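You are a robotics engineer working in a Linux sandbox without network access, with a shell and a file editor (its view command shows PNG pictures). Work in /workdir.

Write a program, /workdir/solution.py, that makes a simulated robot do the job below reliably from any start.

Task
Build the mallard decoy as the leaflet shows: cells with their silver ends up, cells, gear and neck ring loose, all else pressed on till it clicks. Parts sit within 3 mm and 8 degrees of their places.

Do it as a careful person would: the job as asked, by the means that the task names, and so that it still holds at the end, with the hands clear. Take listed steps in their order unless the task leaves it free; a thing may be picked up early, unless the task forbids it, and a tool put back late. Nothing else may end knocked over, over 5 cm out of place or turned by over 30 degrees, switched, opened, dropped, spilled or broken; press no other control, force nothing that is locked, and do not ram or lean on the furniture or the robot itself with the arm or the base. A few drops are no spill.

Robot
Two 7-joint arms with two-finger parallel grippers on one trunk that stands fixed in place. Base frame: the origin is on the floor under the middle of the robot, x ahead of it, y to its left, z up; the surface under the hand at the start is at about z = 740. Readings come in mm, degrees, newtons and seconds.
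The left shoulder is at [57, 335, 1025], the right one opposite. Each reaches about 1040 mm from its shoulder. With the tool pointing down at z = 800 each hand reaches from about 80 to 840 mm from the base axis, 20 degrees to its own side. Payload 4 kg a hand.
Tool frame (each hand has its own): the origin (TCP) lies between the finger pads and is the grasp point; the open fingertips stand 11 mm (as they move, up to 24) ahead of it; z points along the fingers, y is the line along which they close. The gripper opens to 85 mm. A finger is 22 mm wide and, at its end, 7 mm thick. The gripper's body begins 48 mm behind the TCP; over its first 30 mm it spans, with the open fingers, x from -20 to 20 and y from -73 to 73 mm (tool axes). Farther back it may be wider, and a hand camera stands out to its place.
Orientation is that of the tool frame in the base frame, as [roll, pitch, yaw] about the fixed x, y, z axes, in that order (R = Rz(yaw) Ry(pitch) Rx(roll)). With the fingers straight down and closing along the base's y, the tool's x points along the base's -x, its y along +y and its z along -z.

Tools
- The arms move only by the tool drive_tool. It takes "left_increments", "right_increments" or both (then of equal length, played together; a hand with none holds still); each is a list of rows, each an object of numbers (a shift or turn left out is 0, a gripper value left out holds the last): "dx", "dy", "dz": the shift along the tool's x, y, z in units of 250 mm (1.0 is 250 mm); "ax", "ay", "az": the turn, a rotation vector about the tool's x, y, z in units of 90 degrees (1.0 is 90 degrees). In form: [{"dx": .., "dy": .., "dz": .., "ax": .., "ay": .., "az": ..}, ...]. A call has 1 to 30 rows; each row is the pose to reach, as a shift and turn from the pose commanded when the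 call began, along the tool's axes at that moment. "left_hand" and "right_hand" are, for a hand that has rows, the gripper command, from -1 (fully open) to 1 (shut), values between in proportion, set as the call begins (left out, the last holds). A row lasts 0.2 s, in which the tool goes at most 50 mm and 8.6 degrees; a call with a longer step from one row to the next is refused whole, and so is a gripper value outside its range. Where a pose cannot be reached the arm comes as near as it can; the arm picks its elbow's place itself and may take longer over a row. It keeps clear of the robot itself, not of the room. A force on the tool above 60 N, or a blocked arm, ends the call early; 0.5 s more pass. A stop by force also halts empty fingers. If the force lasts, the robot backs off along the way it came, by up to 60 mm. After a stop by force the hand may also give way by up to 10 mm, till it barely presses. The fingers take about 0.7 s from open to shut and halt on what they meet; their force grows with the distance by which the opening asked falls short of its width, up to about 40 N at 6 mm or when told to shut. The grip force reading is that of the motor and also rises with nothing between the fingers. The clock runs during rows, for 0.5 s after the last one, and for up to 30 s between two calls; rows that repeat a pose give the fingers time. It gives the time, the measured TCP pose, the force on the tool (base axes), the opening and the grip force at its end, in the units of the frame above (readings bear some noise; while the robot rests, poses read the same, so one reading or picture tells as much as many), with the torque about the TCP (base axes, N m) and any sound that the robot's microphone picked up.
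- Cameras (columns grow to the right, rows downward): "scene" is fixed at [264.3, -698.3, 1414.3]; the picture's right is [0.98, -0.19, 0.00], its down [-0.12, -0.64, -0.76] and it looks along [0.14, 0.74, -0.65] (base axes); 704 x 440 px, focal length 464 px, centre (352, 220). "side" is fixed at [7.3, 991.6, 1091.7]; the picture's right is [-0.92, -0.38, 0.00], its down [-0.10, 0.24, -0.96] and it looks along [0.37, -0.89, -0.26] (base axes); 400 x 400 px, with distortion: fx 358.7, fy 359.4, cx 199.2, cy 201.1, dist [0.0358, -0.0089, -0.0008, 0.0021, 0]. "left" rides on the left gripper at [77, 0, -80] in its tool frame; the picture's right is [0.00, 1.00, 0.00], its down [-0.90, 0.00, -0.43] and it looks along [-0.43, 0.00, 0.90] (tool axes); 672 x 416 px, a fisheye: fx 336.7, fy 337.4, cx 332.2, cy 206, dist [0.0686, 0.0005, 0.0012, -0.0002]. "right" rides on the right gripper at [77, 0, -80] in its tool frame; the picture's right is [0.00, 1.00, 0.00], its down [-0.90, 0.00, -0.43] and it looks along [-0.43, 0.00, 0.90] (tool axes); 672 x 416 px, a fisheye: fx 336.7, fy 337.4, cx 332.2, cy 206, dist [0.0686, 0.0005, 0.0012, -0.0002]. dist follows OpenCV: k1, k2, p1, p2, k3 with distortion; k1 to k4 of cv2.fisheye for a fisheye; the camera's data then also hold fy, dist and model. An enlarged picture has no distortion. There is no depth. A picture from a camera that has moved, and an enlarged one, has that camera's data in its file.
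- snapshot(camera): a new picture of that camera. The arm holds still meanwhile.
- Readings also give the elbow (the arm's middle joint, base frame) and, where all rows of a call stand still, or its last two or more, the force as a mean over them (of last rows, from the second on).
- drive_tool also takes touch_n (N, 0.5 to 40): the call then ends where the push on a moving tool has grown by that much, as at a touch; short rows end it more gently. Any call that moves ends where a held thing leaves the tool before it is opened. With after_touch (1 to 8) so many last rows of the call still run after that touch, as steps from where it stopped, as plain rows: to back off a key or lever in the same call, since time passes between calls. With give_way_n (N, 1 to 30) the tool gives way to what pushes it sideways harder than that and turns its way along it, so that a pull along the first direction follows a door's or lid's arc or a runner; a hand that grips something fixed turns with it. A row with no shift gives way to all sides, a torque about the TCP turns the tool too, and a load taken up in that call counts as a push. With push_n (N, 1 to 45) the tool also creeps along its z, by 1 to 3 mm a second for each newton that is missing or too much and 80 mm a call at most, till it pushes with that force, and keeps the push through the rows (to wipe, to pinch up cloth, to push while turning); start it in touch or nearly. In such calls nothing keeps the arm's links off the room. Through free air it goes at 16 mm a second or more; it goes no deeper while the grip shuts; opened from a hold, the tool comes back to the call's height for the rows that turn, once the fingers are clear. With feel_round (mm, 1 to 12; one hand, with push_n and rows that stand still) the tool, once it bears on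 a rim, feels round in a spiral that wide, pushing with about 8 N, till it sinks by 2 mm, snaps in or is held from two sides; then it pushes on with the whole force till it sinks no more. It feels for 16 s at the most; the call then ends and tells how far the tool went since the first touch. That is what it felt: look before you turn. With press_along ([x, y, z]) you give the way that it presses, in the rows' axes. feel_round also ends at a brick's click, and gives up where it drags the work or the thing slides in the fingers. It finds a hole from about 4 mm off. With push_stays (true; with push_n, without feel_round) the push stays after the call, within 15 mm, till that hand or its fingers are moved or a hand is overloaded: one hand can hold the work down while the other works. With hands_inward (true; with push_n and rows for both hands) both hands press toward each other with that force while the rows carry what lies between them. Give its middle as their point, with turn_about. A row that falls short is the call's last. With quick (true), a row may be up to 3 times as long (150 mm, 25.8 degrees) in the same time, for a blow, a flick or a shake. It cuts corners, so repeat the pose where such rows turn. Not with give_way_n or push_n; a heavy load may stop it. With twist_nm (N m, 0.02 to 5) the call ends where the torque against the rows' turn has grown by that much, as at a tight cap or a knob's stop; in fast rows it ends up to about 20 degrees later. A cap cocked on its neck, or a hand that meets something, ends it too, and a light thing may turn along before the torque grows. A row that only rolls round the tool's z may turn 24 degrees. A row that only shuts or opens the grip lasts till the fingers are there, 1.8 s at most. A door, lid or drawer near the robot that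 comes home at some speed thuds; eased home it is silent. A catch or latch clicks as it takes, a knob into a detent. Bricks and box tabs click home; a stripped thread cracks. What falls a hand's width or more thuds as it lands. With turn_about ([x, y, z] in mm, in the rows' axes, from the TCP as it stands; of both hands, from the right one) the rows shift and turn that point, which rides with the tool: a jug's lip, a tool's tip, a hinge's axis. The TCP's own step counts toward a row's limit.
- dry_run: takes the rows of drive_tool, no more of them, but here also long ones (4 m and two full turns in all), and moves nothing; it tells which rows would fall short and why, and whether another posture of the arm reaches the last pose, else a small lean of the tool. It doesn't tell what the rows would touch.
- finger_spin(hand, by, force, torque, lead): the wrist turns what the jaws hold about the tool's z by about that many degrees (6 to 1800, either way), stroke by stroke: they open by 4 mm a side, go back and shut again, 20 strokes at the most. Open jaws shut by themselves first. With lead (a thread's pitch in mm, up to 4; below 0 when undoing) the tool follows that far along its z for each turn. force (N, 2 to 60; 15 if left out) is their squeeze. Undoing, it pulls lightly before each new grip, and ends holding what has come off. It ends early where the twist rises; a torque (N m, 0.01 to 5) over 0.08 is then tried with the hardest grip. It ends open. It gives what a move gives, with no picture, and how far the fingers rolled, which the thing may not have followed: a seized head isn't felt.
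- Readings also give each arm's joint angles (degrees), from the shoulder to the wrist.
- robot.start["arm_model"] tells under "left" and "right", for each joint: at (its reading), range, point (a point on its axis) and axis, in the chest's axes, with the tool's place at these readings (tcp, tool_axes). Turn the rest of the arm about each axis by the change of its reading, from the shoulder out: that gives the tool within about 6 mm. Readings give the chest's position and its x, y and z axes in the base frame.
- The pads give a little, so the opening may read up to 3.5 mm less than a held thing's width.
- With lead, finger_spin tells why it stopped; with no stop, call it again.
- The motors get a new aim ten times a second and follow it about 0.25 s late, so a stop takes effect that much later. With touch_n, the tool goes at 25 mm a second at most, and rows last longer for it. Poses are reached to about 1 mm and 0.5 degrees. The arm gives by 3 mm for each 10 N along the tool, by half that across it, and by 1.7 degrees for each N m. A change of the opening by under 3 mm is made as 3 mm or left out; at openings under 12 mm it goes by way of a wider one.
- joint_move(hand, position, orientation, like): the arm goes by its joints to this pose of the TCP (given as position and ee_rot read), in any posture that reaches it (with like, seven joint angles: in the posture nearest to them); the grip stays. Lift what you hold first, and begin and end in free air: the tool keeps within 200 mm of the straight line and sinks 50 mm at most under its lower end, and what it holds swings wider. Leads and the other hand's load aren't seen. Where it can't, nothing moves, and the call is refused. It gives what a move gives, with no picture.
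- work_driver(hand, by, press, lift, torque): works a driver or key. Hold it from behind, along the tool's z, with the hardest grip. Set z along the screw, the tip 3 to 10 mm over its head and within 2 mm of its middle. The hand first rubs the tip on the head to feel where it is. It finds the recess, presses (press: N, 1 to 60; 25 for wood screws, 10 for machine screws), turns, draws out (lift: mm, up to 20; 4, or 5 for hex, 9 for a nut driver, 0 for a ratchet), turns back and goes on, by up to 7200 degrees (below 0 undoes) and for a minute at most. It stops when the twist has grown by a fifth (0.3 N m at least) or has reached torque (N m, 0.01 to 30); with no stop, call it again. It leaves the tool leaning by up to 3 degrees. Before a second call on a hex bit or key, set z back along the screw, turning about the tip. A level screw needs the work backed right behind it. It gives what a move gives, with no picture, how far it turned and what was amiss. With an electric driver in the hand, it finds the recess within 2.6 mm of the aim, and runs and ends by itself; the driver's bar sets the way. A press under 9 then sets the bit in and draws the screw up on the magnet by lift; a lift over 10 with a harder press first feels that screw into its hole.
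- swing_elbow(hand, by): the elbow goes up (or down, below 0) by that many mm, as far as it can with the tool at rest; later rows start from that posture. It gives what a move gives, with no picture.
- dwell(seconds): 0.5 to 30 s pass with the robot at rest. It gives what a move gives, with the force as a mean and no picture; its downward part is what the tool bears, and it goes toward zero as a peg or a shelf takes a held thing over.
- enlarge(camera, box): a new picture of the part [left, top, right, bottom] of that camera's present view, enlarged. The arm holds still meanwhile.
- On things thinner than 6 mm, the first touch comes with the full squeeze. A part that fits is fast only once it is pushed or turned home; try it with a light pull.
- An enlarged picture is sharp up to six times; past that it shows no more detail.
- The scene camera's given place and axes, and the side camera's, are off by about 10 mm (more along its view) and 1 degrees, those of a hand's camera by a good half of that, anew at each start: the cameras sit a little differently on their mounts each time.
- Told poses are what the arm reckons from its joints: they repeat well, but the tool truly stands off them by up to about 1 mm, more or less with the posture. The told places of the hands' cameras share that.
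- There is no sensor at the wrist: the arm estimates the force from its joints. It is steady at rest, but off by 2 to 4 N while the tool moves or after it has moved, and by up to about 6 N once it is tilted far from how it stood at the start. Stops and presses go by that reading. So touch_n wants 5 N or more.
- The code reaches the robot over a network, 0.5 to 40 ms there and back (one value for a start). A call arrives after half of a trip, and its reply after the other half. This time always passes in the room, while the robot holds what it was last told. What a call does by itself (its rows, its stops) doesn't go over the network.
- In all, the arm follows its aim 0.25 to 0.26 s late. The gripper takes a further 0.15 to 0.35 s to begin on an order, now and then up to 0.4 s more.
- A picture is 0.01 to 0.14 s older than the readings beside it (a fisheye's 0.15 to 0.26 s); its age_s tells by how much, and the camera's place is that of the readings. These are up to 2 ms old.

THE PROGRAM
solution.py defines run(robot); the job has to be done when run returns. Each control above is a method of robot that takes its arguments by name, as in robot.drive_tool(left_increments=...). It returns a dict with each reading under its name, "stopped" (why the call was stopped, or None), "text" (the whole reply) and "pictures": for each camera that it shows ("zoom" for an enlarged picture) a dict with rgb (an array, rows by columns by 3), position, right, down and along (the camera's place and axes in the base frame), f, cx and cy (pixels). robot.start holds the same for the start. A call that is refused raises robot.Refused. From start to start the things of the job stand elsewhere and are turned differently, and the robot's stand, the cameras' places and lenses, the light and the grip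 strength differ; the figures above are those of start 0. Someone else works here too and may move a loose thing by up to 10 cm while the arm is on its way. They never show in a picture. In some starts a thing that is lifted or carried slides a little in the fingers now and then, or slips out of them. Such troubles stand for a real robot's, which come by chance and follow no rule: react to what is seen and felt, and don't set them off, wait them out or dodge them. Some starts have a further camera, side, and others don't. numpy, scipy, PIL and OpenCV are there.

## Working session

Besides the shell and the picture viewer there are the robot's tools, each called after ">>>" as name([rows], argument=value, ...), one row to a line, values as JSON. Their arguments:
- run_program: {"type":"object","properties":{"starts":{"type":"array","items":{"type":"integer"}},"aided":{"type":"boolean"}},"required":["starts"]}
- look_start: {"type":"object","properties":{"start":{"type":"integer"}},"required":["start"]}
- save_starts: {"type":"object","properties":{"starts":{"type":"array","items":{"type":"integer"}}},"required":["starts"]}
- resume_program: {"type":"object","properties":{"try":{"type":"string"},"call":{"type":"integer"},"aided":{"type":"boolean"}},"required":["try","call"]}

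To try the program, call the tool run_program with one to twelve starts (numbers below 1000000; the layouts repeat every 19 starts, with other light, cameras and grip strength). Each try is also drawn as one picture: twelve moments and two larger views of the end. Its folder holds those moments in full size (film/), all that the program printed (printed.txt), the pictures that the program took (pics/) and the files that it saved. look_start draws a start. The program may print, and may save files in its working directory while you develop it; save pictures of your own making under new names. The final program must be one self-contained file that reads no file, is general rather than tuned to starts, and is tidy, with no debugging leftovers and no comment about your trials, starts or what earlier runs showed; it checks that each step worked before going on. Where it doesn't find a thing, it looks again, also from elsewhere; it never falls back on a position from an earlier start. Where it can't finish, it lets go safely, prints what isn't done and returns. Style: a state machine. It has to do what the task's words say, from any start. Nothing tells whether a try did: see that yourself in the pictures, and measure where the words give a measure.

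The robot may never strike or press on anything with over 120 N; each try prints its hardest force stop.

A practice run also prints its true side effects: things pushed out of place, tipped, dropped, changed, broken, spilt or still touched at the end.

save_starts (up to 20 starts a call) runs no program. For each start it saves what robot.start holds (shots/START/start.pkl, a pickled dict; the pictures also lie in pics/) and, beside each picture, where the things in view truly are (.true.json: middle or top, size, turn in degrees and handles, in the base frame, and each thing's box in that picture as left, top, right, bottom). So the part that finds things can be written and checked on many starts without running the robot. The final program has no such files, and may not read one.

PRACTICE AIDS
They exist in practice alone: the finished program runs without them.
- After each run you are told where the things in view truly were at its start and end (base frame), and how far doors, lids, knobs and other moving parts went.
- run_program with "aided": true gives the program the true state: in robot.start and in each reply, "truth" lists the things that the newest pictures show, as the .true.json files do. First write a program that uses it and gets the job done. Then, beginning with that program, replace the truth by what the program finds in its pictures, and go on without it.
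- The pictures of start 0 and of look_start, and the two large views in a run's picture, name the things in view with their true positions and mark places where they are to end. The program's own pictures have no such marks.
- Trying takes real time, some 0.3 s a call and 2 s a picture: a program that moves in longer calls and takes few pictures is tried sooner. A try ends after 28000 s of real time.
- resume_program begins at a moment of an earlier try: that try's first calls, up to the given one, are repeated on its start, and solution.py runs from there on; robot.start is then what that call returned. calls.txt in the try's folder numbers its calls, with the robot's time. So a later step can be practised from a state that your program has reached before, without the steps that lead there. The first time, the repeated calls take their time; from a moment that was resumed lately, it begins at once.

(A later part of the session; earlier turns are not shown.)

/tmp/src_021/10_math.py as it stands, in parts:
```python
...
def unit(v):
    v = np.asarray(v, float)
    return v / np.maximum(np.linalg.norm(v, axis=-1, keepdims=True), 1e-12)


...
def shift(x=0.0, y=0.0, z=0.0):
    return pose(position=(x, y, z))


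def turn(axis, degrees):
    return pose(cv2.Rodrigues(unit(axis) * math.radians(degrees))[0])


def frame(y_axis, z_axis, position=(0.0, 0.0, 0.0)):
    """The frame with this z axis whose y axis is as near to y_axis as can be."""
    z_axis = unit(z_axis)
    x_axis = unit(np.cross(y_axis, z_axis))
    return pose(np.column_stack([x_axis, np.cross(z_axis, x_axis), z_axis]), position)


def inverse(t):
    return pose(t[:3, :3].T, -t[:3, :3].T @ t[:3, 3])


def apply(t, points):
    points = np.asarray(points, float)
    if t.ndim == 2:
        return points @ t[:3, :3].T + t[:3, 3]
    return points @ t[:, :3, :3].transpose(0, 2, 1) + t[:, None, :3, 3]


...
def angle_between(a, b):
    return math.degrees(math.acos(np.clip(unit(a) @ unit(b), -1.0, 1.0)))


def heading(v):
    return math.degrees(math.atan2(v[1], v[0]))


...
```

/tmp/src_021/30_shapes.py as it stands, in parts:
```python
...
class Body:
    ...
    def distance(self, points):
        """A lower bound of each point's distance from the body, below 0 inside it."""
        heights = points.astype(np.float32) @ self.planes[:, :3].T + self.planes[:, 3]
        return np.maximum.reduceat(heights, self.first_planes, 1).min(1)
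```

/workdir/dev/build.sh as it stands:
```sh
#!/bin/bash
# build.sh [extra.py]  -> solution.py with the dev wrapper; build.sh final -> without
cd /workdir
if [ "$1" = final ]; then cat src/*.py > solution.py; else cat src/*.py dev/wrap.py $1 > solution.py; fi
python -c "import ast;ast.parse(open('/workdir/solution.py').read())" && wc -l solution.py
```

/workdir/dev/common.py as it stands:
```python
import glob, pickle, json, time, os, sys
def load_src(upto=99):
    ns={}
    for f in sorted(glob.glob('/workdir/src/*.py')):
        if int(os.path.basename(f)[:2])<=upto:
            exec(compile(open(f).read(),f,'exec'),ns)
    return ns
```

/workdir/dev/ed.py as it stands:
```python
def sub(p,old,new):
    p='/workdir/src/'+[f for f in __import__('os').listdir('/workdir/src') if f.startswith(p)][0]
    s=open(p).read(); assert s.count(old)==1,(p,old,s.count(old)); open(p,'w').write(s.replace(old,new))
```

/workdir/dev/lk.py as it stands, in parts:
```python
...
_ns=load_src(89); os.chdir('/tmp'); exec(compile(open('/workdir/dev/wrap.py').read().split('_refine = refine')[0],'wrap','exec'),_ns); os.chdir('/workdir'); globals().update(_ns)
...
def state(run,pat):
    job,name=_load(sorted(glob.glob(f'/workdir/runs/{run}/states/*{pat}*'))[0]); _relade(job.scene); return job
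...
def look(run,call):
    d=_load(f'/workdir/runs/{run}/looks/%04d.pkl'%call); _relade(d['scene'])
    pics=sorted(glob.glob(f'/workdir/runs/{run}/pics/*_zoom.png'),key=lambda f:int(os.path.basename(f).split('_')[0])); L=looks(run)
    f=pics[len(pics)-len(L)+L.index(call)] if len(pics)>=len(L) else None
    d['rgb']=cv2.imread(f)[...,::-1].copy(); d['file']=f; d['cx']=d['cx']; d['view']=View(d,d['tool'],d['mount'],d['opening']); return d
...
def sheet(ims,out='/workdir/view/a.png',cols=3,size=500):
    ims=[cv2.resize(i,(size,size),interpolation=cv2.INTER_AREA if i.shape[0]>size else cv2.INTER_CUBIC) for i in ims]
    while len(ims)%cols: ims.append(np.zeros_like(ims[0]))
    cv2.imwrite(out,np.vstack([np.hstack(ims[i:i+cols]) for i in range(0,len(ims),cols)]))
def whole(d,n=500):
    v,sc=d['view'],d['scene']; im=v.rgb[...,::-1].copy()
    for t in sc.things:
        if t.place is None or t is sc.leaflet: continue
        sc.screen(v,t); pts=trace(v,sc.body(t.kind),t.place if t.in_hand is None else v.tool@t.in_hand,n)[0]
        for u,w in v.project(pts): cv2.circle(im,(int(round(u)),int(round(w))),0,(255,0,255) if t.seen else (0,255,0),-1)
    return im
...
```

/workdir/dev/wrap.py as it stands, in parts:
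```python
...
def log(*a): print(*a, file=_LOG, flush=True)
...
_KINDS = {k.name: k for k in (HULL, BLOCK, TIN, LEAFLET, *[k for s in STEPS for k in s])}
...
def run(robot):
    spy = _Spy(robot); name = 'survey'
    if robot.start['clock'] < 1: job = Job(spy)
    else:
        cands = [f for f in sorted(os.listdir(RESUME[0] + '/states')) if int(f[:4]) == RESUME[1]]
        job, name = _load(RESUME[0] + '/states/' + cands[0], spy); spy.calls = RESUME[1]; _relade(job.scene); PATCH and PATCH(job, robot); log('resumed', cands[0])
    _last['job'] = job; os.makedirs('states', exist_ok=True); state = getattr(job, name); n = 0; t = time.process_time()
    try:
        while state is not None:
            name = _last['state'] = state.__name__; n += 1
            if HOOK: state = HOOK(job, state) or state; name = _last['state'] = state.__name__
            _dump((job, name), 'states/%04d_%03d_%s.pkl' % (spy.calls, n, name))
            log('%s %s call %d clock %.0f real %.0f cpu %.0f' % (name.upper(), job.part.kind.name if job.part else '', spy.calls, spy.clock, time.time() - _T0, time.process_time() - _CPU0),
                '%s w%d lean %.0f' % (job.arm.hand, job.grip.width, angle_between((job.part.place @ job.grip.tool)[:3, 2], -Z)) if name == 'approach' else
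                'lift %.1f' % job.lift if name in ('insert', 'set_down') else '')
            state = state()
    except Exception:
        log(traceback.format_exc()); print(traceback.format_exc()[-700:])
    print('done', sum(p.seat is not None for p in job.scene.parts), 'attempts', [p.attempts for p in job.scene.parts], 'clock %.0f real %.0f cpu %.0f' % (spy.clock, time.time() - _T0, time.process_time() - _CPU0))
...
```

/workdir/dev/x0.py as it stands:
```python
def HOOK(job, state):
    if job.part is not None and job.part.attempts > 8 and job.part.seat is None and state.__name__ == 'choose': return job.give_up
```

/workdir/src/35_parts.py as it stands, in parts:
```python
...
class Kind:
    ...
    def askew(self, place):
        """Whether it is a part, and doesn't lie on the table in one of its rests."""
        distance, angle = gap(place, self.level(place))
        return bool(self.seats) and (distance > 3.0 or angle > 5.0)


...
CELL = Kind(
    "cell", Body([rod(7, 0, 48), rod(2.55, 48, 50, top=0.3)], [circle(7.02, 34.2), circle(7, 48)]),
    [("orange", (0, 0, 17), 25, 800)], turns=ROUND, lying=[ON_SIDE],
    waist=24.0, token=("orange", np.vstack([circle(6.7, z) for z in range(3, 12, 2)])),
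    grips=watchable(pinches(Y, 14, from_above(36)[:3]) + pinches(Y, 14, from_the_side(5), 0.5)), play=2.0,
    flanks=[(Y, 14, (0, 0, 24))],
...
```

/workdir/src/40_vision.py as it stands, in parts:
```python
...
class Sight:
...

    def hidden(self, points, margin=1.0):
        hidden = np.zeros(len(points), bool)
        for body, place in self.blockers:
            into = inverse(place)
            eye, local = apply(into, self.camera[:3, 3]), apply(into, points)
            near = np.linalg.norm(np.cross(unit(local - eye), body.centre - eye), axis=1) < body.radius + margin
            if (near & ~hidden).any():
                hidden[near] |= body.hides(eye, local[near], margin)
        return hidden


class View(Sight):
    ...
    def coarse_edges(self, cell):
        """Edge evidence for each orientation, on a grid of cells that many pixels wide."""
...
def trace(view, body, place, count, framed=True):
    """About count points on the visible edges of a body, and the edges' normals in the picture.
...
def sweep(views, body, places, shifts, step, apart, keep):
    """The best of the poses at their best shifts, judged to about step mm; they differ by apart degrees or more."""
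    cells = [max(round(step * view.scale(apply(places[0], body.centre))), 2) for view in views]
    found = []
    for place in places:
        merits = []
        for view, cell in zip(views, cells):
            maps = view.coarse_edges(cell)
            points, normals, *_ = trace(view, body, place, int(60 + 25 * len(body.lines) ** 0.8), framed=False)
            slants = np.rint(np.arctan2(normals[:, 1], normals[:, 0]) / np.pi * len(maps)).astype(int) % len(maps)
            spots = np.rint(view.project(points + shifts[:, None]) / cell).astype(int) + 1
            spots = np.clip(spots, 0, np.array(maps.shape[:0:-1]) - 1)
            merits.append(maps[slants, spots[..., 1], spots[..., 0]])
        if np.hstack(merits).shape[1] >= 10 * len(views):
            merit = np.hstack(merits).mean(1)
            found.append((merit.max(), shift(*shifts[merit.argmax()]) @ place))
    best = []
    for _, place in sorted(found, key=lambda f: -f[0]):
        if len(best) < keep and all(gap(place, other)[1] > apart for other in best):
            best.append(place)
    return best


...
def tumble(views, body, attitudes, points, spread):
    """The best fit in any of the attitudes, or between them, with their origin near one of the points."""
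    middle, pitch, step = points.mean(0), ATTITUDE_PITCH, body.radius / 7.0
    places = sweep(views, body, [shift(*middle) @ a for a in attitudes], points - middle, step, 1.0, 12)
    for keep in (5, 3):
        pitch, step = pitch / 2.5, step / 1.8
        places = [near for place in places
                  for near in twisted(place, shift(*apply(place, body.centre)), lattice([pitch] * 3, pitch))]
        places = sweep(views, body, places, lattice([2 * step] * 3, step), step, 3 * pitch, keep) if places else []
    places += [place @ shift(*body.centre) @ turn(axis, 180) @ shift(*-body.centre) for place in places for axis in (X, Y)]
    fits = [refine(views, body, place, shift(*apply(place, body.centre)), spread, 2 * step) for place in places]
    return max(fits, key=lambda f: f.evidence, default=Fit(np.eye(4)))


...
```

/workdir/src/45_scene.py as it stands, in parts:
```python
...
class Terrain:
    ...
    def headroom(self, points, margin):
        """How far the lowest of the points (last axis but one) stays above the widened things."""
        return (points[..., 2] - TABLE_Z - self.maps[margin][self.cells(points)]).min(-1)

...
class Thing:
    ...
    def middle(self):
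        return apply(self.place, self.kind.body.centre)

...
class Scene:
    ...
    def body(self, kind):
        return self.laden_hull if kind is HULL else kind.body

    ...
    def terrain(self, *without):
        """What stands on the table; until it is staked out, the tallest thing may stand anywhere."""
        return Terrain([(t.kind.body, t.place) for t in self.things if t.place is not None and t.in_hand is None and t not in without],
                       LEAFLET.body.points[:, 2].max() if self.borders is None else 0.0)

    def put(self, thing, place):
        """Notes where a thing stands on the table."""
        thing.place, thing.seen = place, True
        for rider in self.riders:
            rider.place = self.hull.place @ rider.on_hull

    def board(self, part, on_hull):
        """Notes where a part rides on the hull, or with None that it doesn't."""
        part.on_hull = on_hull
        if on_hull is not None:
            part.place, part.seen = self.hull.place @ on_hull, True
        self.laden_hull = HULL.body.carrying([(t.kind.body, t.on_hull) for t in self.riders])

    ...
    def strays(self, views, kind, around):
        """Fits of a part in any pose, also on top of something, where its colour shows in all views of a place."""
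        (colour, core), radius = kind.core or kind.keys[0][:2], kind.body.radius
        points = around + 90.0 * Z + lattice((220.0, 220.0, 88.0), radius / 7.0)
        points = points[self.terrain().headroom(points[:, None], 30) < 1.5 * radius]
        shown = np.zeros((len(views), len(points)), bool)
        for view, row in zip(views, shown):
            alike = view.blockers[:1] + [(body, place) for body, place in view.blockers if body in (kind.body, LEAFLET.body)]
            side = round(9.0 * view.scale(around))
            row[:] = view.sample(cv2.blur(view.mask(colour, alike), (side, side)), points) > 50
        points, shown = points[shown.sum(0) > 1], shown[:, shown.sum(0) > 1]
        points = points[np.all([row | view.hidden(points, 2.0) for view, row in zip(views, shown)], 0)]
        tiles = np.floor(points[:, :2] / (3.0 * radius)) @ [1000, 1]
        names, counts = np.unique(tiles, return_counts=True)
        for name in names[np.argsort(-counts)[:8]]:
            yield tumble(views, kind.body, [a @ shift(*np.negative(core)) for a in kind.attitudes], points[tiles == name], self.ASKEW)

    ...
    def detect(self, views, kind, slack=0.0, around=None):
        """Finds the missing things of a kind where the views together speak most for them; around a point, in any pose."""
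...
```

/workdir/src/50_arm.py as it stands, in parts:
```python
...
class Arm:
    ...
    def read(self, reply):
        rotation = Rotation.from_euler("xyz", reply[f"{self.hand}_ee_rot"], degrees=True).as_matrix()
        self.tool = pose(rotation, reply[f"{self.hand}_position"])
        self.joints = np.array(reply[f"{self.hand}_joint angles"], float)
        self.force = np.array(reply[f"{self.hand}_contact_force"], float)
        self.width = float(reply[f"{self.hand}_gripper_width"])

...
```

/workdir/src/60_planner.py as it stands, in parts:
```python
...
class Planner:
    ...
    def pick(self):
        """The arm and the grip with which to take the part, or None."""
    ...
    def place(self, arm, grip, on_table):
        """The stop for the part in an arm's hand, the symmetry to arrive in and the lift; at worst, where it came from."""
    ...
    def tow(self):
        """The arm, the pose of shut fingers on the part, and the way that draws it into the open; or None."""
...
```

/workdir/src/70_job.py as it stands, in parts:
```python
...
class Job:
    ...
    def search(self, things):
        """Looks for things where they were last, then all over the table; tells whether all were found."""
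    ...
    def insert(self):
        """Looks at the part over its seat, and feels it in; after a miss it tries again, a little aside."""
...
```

```bash
cd /workdir && python - <<'E'
import sys; sys.path.insert(0,'dev')
from ed import sub
sub('40','''        merits = []
        for view, cell in zip(views, cells):
            maps = view.coarse_edges(cell)
            points, normals, *_ = trace(view, body, place, int(60 + 25 * len(body.lines) ** 0.8), framed=False)
''','''        merit = np.zeros(len(shifts))
        for view, cell in zip(views, cells):
            maps = view.coarse_edges(cell)
            points, normals, share, _ = trace(view, body, place, int(60 + 25 * len(body.lines) ** 0.8), framed=False)
''')
sub('40','''            merits.append(maps[slants, spots[..., 1], spots[..., 0]])
        if np.hstack(merits).shape[1] >= 10 * len(views):
            merit = np.hstack(merits).mean(1)
            found.append((merit.max(), shift(*shifts[merit.argmax()]) @ place))
''','''            merit += share * (maps[slants, spots[..., 1], spots[..., 0]] - 0.3).sum(1) / max(len(points), 1)
        found.append((merit.max(), shift(*shifts[merit.argmax()]) @ place))
''')
sub('40','''    places = sweep(views, body, [shift(*middle) @ a for a in attitudes], points - middle, step, 1.0, 12)
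''','''    places = sweep([view.unscreened() for view in views], body, [shift(*middle) @ a for a in attitudes],
                   points - middle, step, 1.0, 12)
''')
sub('40',''' step, 3 * pitch, keep) if places else []
''',''' step, 3 * pitch, keep)
''')
sub('40','''    def hidden(self, points, margin=1.0):''','''    def unscreened(self):
        """The same sight with nothing in its way."""
        bare = copy(self)
        bare.blockers = []
        return bare

    def hidden(self, points, margin=1.0):''')
sub('45','''        points = points[self.terrain().headroom(points[:, None], 30) < 1.5 * radius]
''','''        room = self.terrain().headroom
        points = points[(room(points[:, None], 30) < 1.5 * radius) & (room(points[:, None], 2) > -8.0)]
''')
E
head -30 src/10_math.py
```

```text
import math
from dataclasses import dataclass, replace
from functools import cached_property, lru_cache
from itertools import islice

import cv2
import numpy as np
from scipy import ndimage
from scipy.optimize import least_squares
from scipy.spatial import ConvexHull
from scipy.spatial.transform import Rotation

# ----------------------------------------------------------------------------
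# Rigid transforms (mm, degrees)
# ----------------------------------------------------------------------------

X, Y, Z = np.eye(3)
HANDS = ("left", "right")
TABLE_Z = 740.0


def unit(v):
    v = np.asarray(v, float)
    return v / np.maximum(np.linalg.norm(v, axis=-1, keepdims=True), 1e-12)


def pose(rotation=np.eye(3), position=(0.0, 0.0, 0.0)):
    t = np.eye(4)
    t[:3, :3] = rotation
    t[:3, 3] = position
```

```bash
cd /workdir && sed -i 's/^import math$/import math\nfrom copy import copy/' src/10_math.py && cat > dev/t23.py <<'E'
# replay of all logged searches: what detect finds now
import sys; sys.path.insert(0,'/workdir/dev')
from lk import *
import lk,re,time
for run in sys.argv[1:]:
    lines=open(f'runs/{run}/log.txt').read().split('\n'); seq=[]; kinds=[]
    for l in lines:
        m=re.match(r' +(\d+) look r240',l)
        if m: seq.append(int(m.group(1)))
        m=re.search(r'DETECT (.*?) (True|False).*strays',l)
        if m and len(seq)>1:
            kind=lk._KINDS[m.group(1)]; D=[look(run,c) for c in seq[-3:]]; D=[d for d in D if np.allclose(d['point'],D[-1]['point'])]
            sc=D[-1]['scene']; views=[d['view'] for d in D]; miss=[t for t in sc.parts if t.kind is kind and not t.seen]; t0=time.process_time()
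            fits=[]; T=lk._ns['tumble']
            def tb(*a): fits.append(T(*a)); return fits[-1]
            lk._ns['tumble']=tb; sc.detect(views,kind,around=D[-1]['point']); lk._ns['tumble']=T
            print(run,kind.name,seq[-3:],m.group(2),'->',[(t.middle.round().tolist(),round(float(t.place[2,2]),2),'askew'*int(kind.askew(t.place))) for t in miss if t.seen],' '.join('%.2f/%.0f'%(f.support,f.evidence) for f in fits),'%.0fs'%(time.process_time()-t0),flush=True)
        if re.match('[A-Z]+ ',l): seq=[]
E
(python dev/t23.py 021_start36 021_start35 021_start34 021_start30 020_start7 > /tmp/a.txt &  python dev/t23.py 020_start8 020_start9 > /tmp/b.txt; wait); cat /tmp/a.txt /tmp/b.txt
```

```text
021_start36 cell [170, 173, 176] False -> [([557.0, -19.0, 850.0], 0.86, 'askew')] 0.66/105 12s
021_start36 cell [179, 182, 185] True -> [([557.0, -19.0, 850.0], 0.87, 'askew')] 0.61/15 0.67/120 0.00/-0 0.56/16 53s
021_start36 cell [208, 211, 214] False -> [([442.0, 20.0, 850.0], 0.87, 'askew')] 0.75/119 12s
021_start36 cell [217, 220, 223] False -> [([442.0, 21.0, 850.0], 0.86, 'askew')] 0.68/91 0.62/5 0.38/-22 46s
021_start36 cell [227, 230, 233] False -> [([441.0, 20.0, 850.0], 0.86, 'askew')] 0.68/138 13s
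021_start36 cell [237, 240, 243] True -> [([442.0, 20.0, 850.0], 0.86, 'askew')] 0.56/15 0.69/137 0.36/-6 50s
021_start36 cell [254, 257, 260] False -> []  1s
021_start36 cell [263, 266, 269] False -> []  0s
021_start36 cell [272, 275, 278] True -> [] 0.38/-26 0.53/10 5s
021_start35 gear [293, 296, 299] True -> [([464.0, 44.0, 745.0], 1.0, '')] 0.79/136 0.77/129 0.55/28 0.56/32 12s
021_start35 head [429, 432, 435] True -> [([580.0, 49.0, 772.0], 1.0, '')] 0.76/304 0.31/-109 16s
021_start34 receiver [198, 201, 204] True -> [([489.0, -310.0, 761.0], 1.0, '')] 0.90/156 4s
021_start30 cell [101, 104, 107] True -> [([366.0, 502.0, 765.0], 1.0, '')]  1s
020_start7 cell [81, 84, 87] True -> [([470.0, -47.0, 850.0], 1.0, 'askew')] 0.46/0 0.74/138 0.63/28 0.49/4 0.39/-9 63s
020_start7 cell [190, 193, 196] True -> [([516.0, -91.0, 747.0], 0.04, '')] 0.66/101 0.66/101 0.68/11 0.48/3 0.53/3 52s
020_start7 cell [233, 236, 239] True -> [([660.0, -444.0, 747.0], -0.0, '')] 0.64/106 0.50/27 7s
020_start7 cell lid [299, 302, 305] True -> [([395.0, 213.0, 753.0], 0.98, 'askew')] 0.84/186 0.83/180 18s
020_start8 cell lid [155, 158, 161] True -> [([421.0, -71.0, 839.0], 0.97, 'askew')] 0.84/229 0.84/229 14s
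020_start8 motor [208, 211, 214] True -> [([608.0, -173.0, 753.0], -0.0, '')] 0.76/22 0.65/30 0.27/-65 0.25/-14 0.38/-11 0.87/9 0.47/13 0.58/39 142s
020_start8 receiver [299, 302, 305] True -> [([392.0, -145.0, 748.0], 0.0, '')] 0.85/153 0.85/153 15s
020_start8 receiver [315, 318, 321] True -> [([369.0, -205.0, 748.0], 0.0, '')] 0.84/166 0.83/160 0.61/63 12s
020_start8 gear [376, 379, 382] True -> [([627.0, -266.0, 744.0], 1.0, '')] 0.81/148 0.58/40 7s
020_start8 tail [574, 577, 580] True -> [([229.0, 34.0, 759.0], 0.01, 'askew')] 0.44/-2 0.76/215 0.51/6 0.34/-37 0.51/17 0.68/18 0.26/-45 0.40/-5 121s
020_start8 left wing [656, 659, 662] True -> [([340.0, -312.0, 751.0], 1.0, '')] 0.72/489 0.39/-21 0.00/-0 0.40/-51 0.72/184 0.63/90 45s
020_start8 left wing [680, 683, 686] True -> [([576.0, -146.0, 750.0], 1.0, '')] 0.68/422 0.00/-0 0.00/-0 0.45/1 53s
020_start8 right wing [749, 752, 755] True -> [([416.0, -150.0, 750.0], 1.0, '')] 0.50/82 0.45/1 0.48/2 0.00/-0 0.32/-27 56s
020_start9 cell [81, 84, 87] True -> [([631.0, -51.0, 850.0], 1.0, 'askew')] 0.76/150 9s
020_start9 cell [100, 103, 106] True -> [([630.0, -51.0, 850.0], 1.0, 'askew')] 0.76/153 8s
020_start9 cell [148, 151, 154] True -> [([408.0, -48.0, 747.0], -0.0, '')] 0.67/116 0.42/-2 0.23/-17 22s
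020_start9 cell [216, 219, 222] True -> [([592.0, -96.0, 850.0], 1.0, 'askew')] 0.45/0 0.00/-0 0.68/110 19s
020_start9 cell [228, 231, 234] True -> [] 0.58/4 0.40/-3 13s
020_start9 cell lid [275, 278, 281] True -> [([522.0, -266.0, 746.0], -1.0, '')] 0.48/16 0.78/192 0.41/-9 13s
```

```bash
cd /workdir && python - <<'E'
import sys; sys.path.insert(0,'dev')
from ed import sub
sub('45','''        room = self.terrain().headroom
''','''        room = self.terrain(*(t for t in self.things if not t.seen)).headroom
''')
sub('45','''            found += [(fit.evidence, fit.place, alike) for fit in self.strays(views, kind, around) if fit.support > self.FOUND]
''','''            for fit in self.strays(views, kind, around):
                if fit.support > self.FOUND:
                    found.append((fit.evidence, fit.place, alike))
                    if fit.evidence > 2.0 * least:
                        break
''')
E
(python dev/t23.py 020_start9 020_start7 > /tmp/a.txt &  python dev/t16.py 021_start33 021_start34 021_start35 021_start36 021_start37 021_start40 > /tmp/b.txt; wait); cat /tmp/a.txt /tmp/b.txt
```

```text
020_start9 cell [81, 84, 87] True -> [([631.0, -51.0, 850.0], 1.0, 'askew')] 0.76/150 12s
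020_start9 cell [100, 103, 106] True -> [([630.0, -51.0, 850.0], 1.0, 'askew')] 0.76/153 13s
020_start9 cell [148, 151, 154] True -> [([408.0, -48.0, 747.0], -0.0, '')] 0.67/116 10s
020_start9 cell [216, 219, 222] True -> [([592.0, -96.0, 850.0], 1.0, 'askew')] 0.45/0 0.00/-0 0.68/110 31s
020_start9 cell [228, 231, 234] True -> [([592.0, -96.0, 850.0], 1.0, 'askew')] 0.58/4 0.67/103 23s
020_start9 cell lid [275, 278, 281] True -> [([522.0, -266.0, 746.0], -1.0, '')] 0.48/16 0.78/192 11s
020_start7 cell [81, 84, 87] True -> [([470.0, -47.0, 850.0], 1.0, 'askew')] 0.46/0 0.74/138 24s
020_start7 cell [190, 193, 196] True -> [([516.0, -91.0, 747.0], 0.04, '')] 0.66/101 7s
020_start7 cell [233, 236, 239] True -> [([660.0, -444.0, 747.0], -0.0, '')] 0.64/106 4s
020_start7 cell lid [299, 302, 305] True -> [([395.0, 213.0, 753.0], 0.98, 'askew')] 0.84/186 11s
021_start33 cell 3 0 c9.7 ; cell MISSING; motor 1 0 c17.5 ; receiver 1 0 c2.5 ; gear MISSING 50s
021_start34 motor 0 0 c6.8 ; receiver 0 0 c2.1  38s
021_start35 motor 1 1 c17.0 ; receiver 0 0 c0.3  42s
021_start36 motor 0 0 c17.1 ; receiver 0 0 c1.7  23s
021_start37 motor 0 0 c9.6 ; receiver 0 0 c0.2  21s
021_start40 cell lid 1 180 c3.0 ; motor 0 0 c2.0 ; receiver 0 0 c1.1  41s
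```

```bash
cd /workdir && grep -n "^[A-Z]" runs/021_start33/log.txt | head -7; python - <<'E'
import sys; sys.path.insert(0,'/workdir/dev')
from lk import *
job=state('021_start36','0322*tow'); sc=job.scene; H=sc.hull.place
for t in sc.parts[:4]: print(t.seen,t.seat is not None,apply(inverse(H),t.middle),(inverse(H)@t.place)[:3,2])
print(H[:3,3],heading(H[:,0]))
ims=[]
for c in (296,311,315,322):
    d=look('021_start36',c); ims.append(whole(d))
sheet(ims,cols=2,size=500)
E
```

```text
1:SURVEY  call 0 clock 0 real 0 cpu 0 
13:CALIBRATE  call 15 clock 24 real 38 cpu 8 
23:CALIBRATE  call 27 clock 47 real 57 cpu 8 
34:CALIBRATE  call 40 clock 67 real 78 cpu 9 
35:INVENTORY  call 40 clock 67 real 78 cpu 9 
99:CHOOSE  call 63 clock 128 real 379 cpu 63 
100:APPROACH cell call 63 clock 128 real 381 cpu 64 left w14 lean 0
True True [-46. -16.  86.] [0. 0. 1.]
True True [-20.  16.  86.] [0. 0. 1.]
True False [301.3  607.65  29.55] [ 0.46 -0.2  -0.87]
True True [-20. -16.  86.] [0. 0. 1.]
[418.11  -3.29 740.07] -118.11211499690687
```

View /workdir/view/a.png

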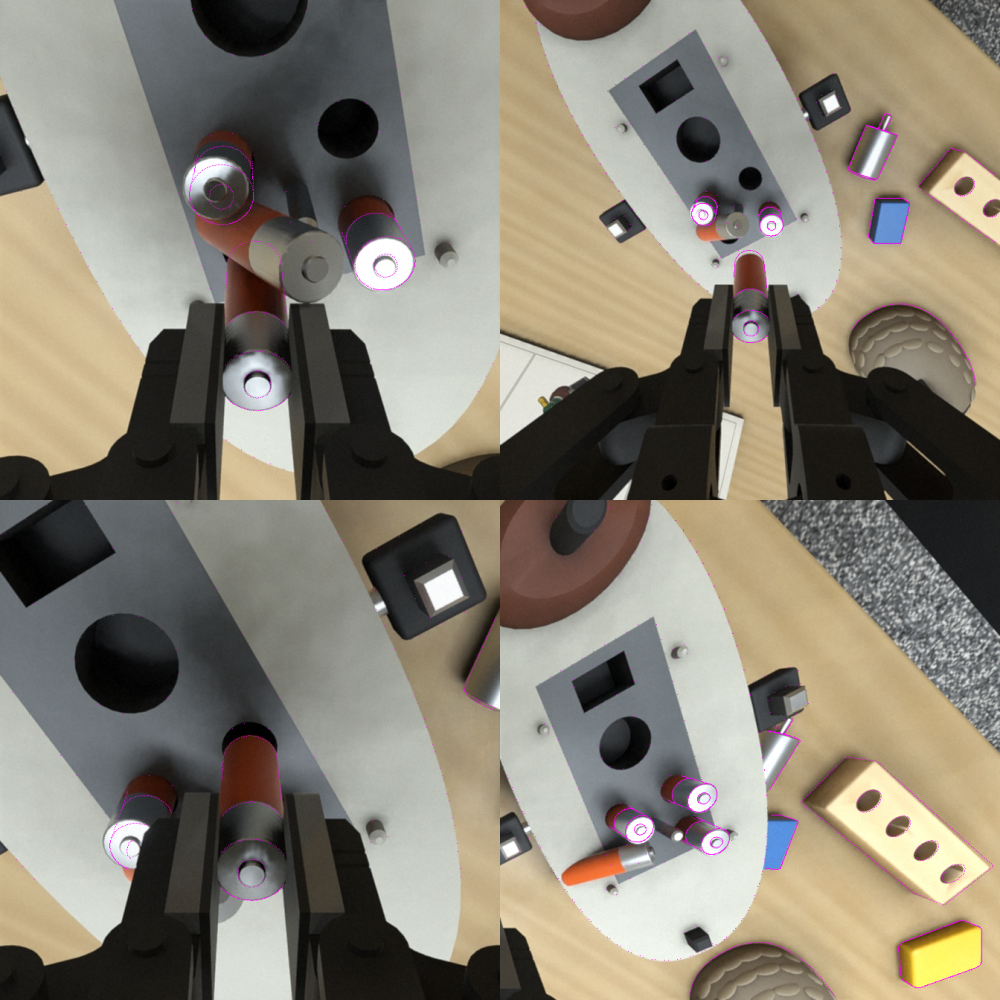

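```bash
cd /workdir && cat > dev/t26.py <<'E'
import sys; sys.path.insert(0,'/workdir/dev')
from lk import *
import time
job=state('021_start36','0322*tow'); sc=job.scene; H=sc.hull.place; part=sc.parts[2]
def test(P,name):
    sc.put(part,H@P); t0=time.time(); pl=Planner(job.arms,sc,part); p=pl.pick()
    tw=None if p else pl.tow()
    print(name,None if p is None else (p[0].hand,'cost %.1f'%p[1].cost,'lean %.0f'%angle_between((part.place@p[1].tool)[:3,2],-Z),p[1].opening),'tow' if tw else '','%.0fs'%(time.time()-t0),flush=True)
z=unit(np.array([.28,-.42,.87])); test(shift(-33.,13,103)@frame(unit(np.cross(z,Z)),z)@shift(z=-17),'leaning')
rng=np.random.default_rng(0); n=0
while n<14:
    P=shift(rng.uniform(-110,70),rng.uniform(-40,40),92.1)@turn(Z,rng.uniform(0,360))@turn(Y,90)@shift(z=-25)
    if sc.laden_hull.distance(apply(P,CELL.body.cloud)).min()<0: continue
    n+=1; test(P,'lying %s %.0f'%(apply(P,(0,0,25)).round(),heading(P[:,2])))
test(shift(-37,27,92.1)@turn(Z,-110)@turn(Y,90)@shift(z=-25),'like 322')
E
python dev/t26.py
```

```text
leaning ('left', 'cost 0.0', 'lean 15', 23)  0s
lying [-107.   25.   92.] -31 ('left', 'cost 0.5', 'lean 45', 23)  2s
lying [58. 25. 92.] 1 ('right', 'cost 3.6', 'lean 15', 24)  7s
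lying [ 44. -37.  92.] -97 ('right', 'cost 1.3', 'lean 30', 23)  2s
lying [-78.  29.  92.] -165 ('left', 'cost 0.5', 'lean 45', 23)  2s
lying [-88.  14.  92.] -127 ('left', 'cost 0.5', 'lean 45', 23)  2s
lying [67. 15. 92.] -126 ('right', 'cost 0.5', 'lean 45', 23)  2s
lying [14. -9. 92.] 49 ('right', 'cost 0.5', 'lean 45', 23)  2s
lying [20.  2. 92.] 112 ('right', 'cost 0.5', 'lean 0', 23)  2s
lying [-23.  31.  92.] -24 ('left', 'cost 4.7', 'lean 30', 24)  6s
lying [ -3. -13.  92.] 141 ('right', 'cost 4.1', 'lean 15', 24)  6s
lying [ 50. -22.  92.] -136 ('right', 'cost 1.3', 'lean 30', 23)  2s
lying [-95.  27.  92.] -77 ('right', 'cost 0.5', 'lean 0', 23)  2s
lying [-49. -28.  92.] 162 None  1s
lying [ 33. -22.  92.] 19 ('right', 'cost 0.5', 'lean 30', 23)  2s
like 322 ('right', 'cost 5.7', 'lean 45', 24)  6s
```

```bash
cd /workdir && python - <<'E'
import sys; sys.path.insert(0,'dev')
from ed import sub
sub('70','''        if plan is None:
            return self.give_up
        arm, tool, way = plan
''','''        if plan is None:
            scene.board(part, None)
            part.seen = False
            return self.choose
        arm, tool, way = plan
''')
sub('70','''        part, planned = self.part, self.part.place
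        plan = Planner(self.arms, self.scene, part).tow() if part.on_table else None
''','''        scene, part, planned = self.scene, self.part, self.part.place
        plan = Planner(self.arms, scene, part).tow() if part.on_table else None
''')
E
dev/build.sh dev/x0.py; rm -rf /tmp/src_022; cp -r src /tmp/src_022
```

```text
2132 solution.py
```

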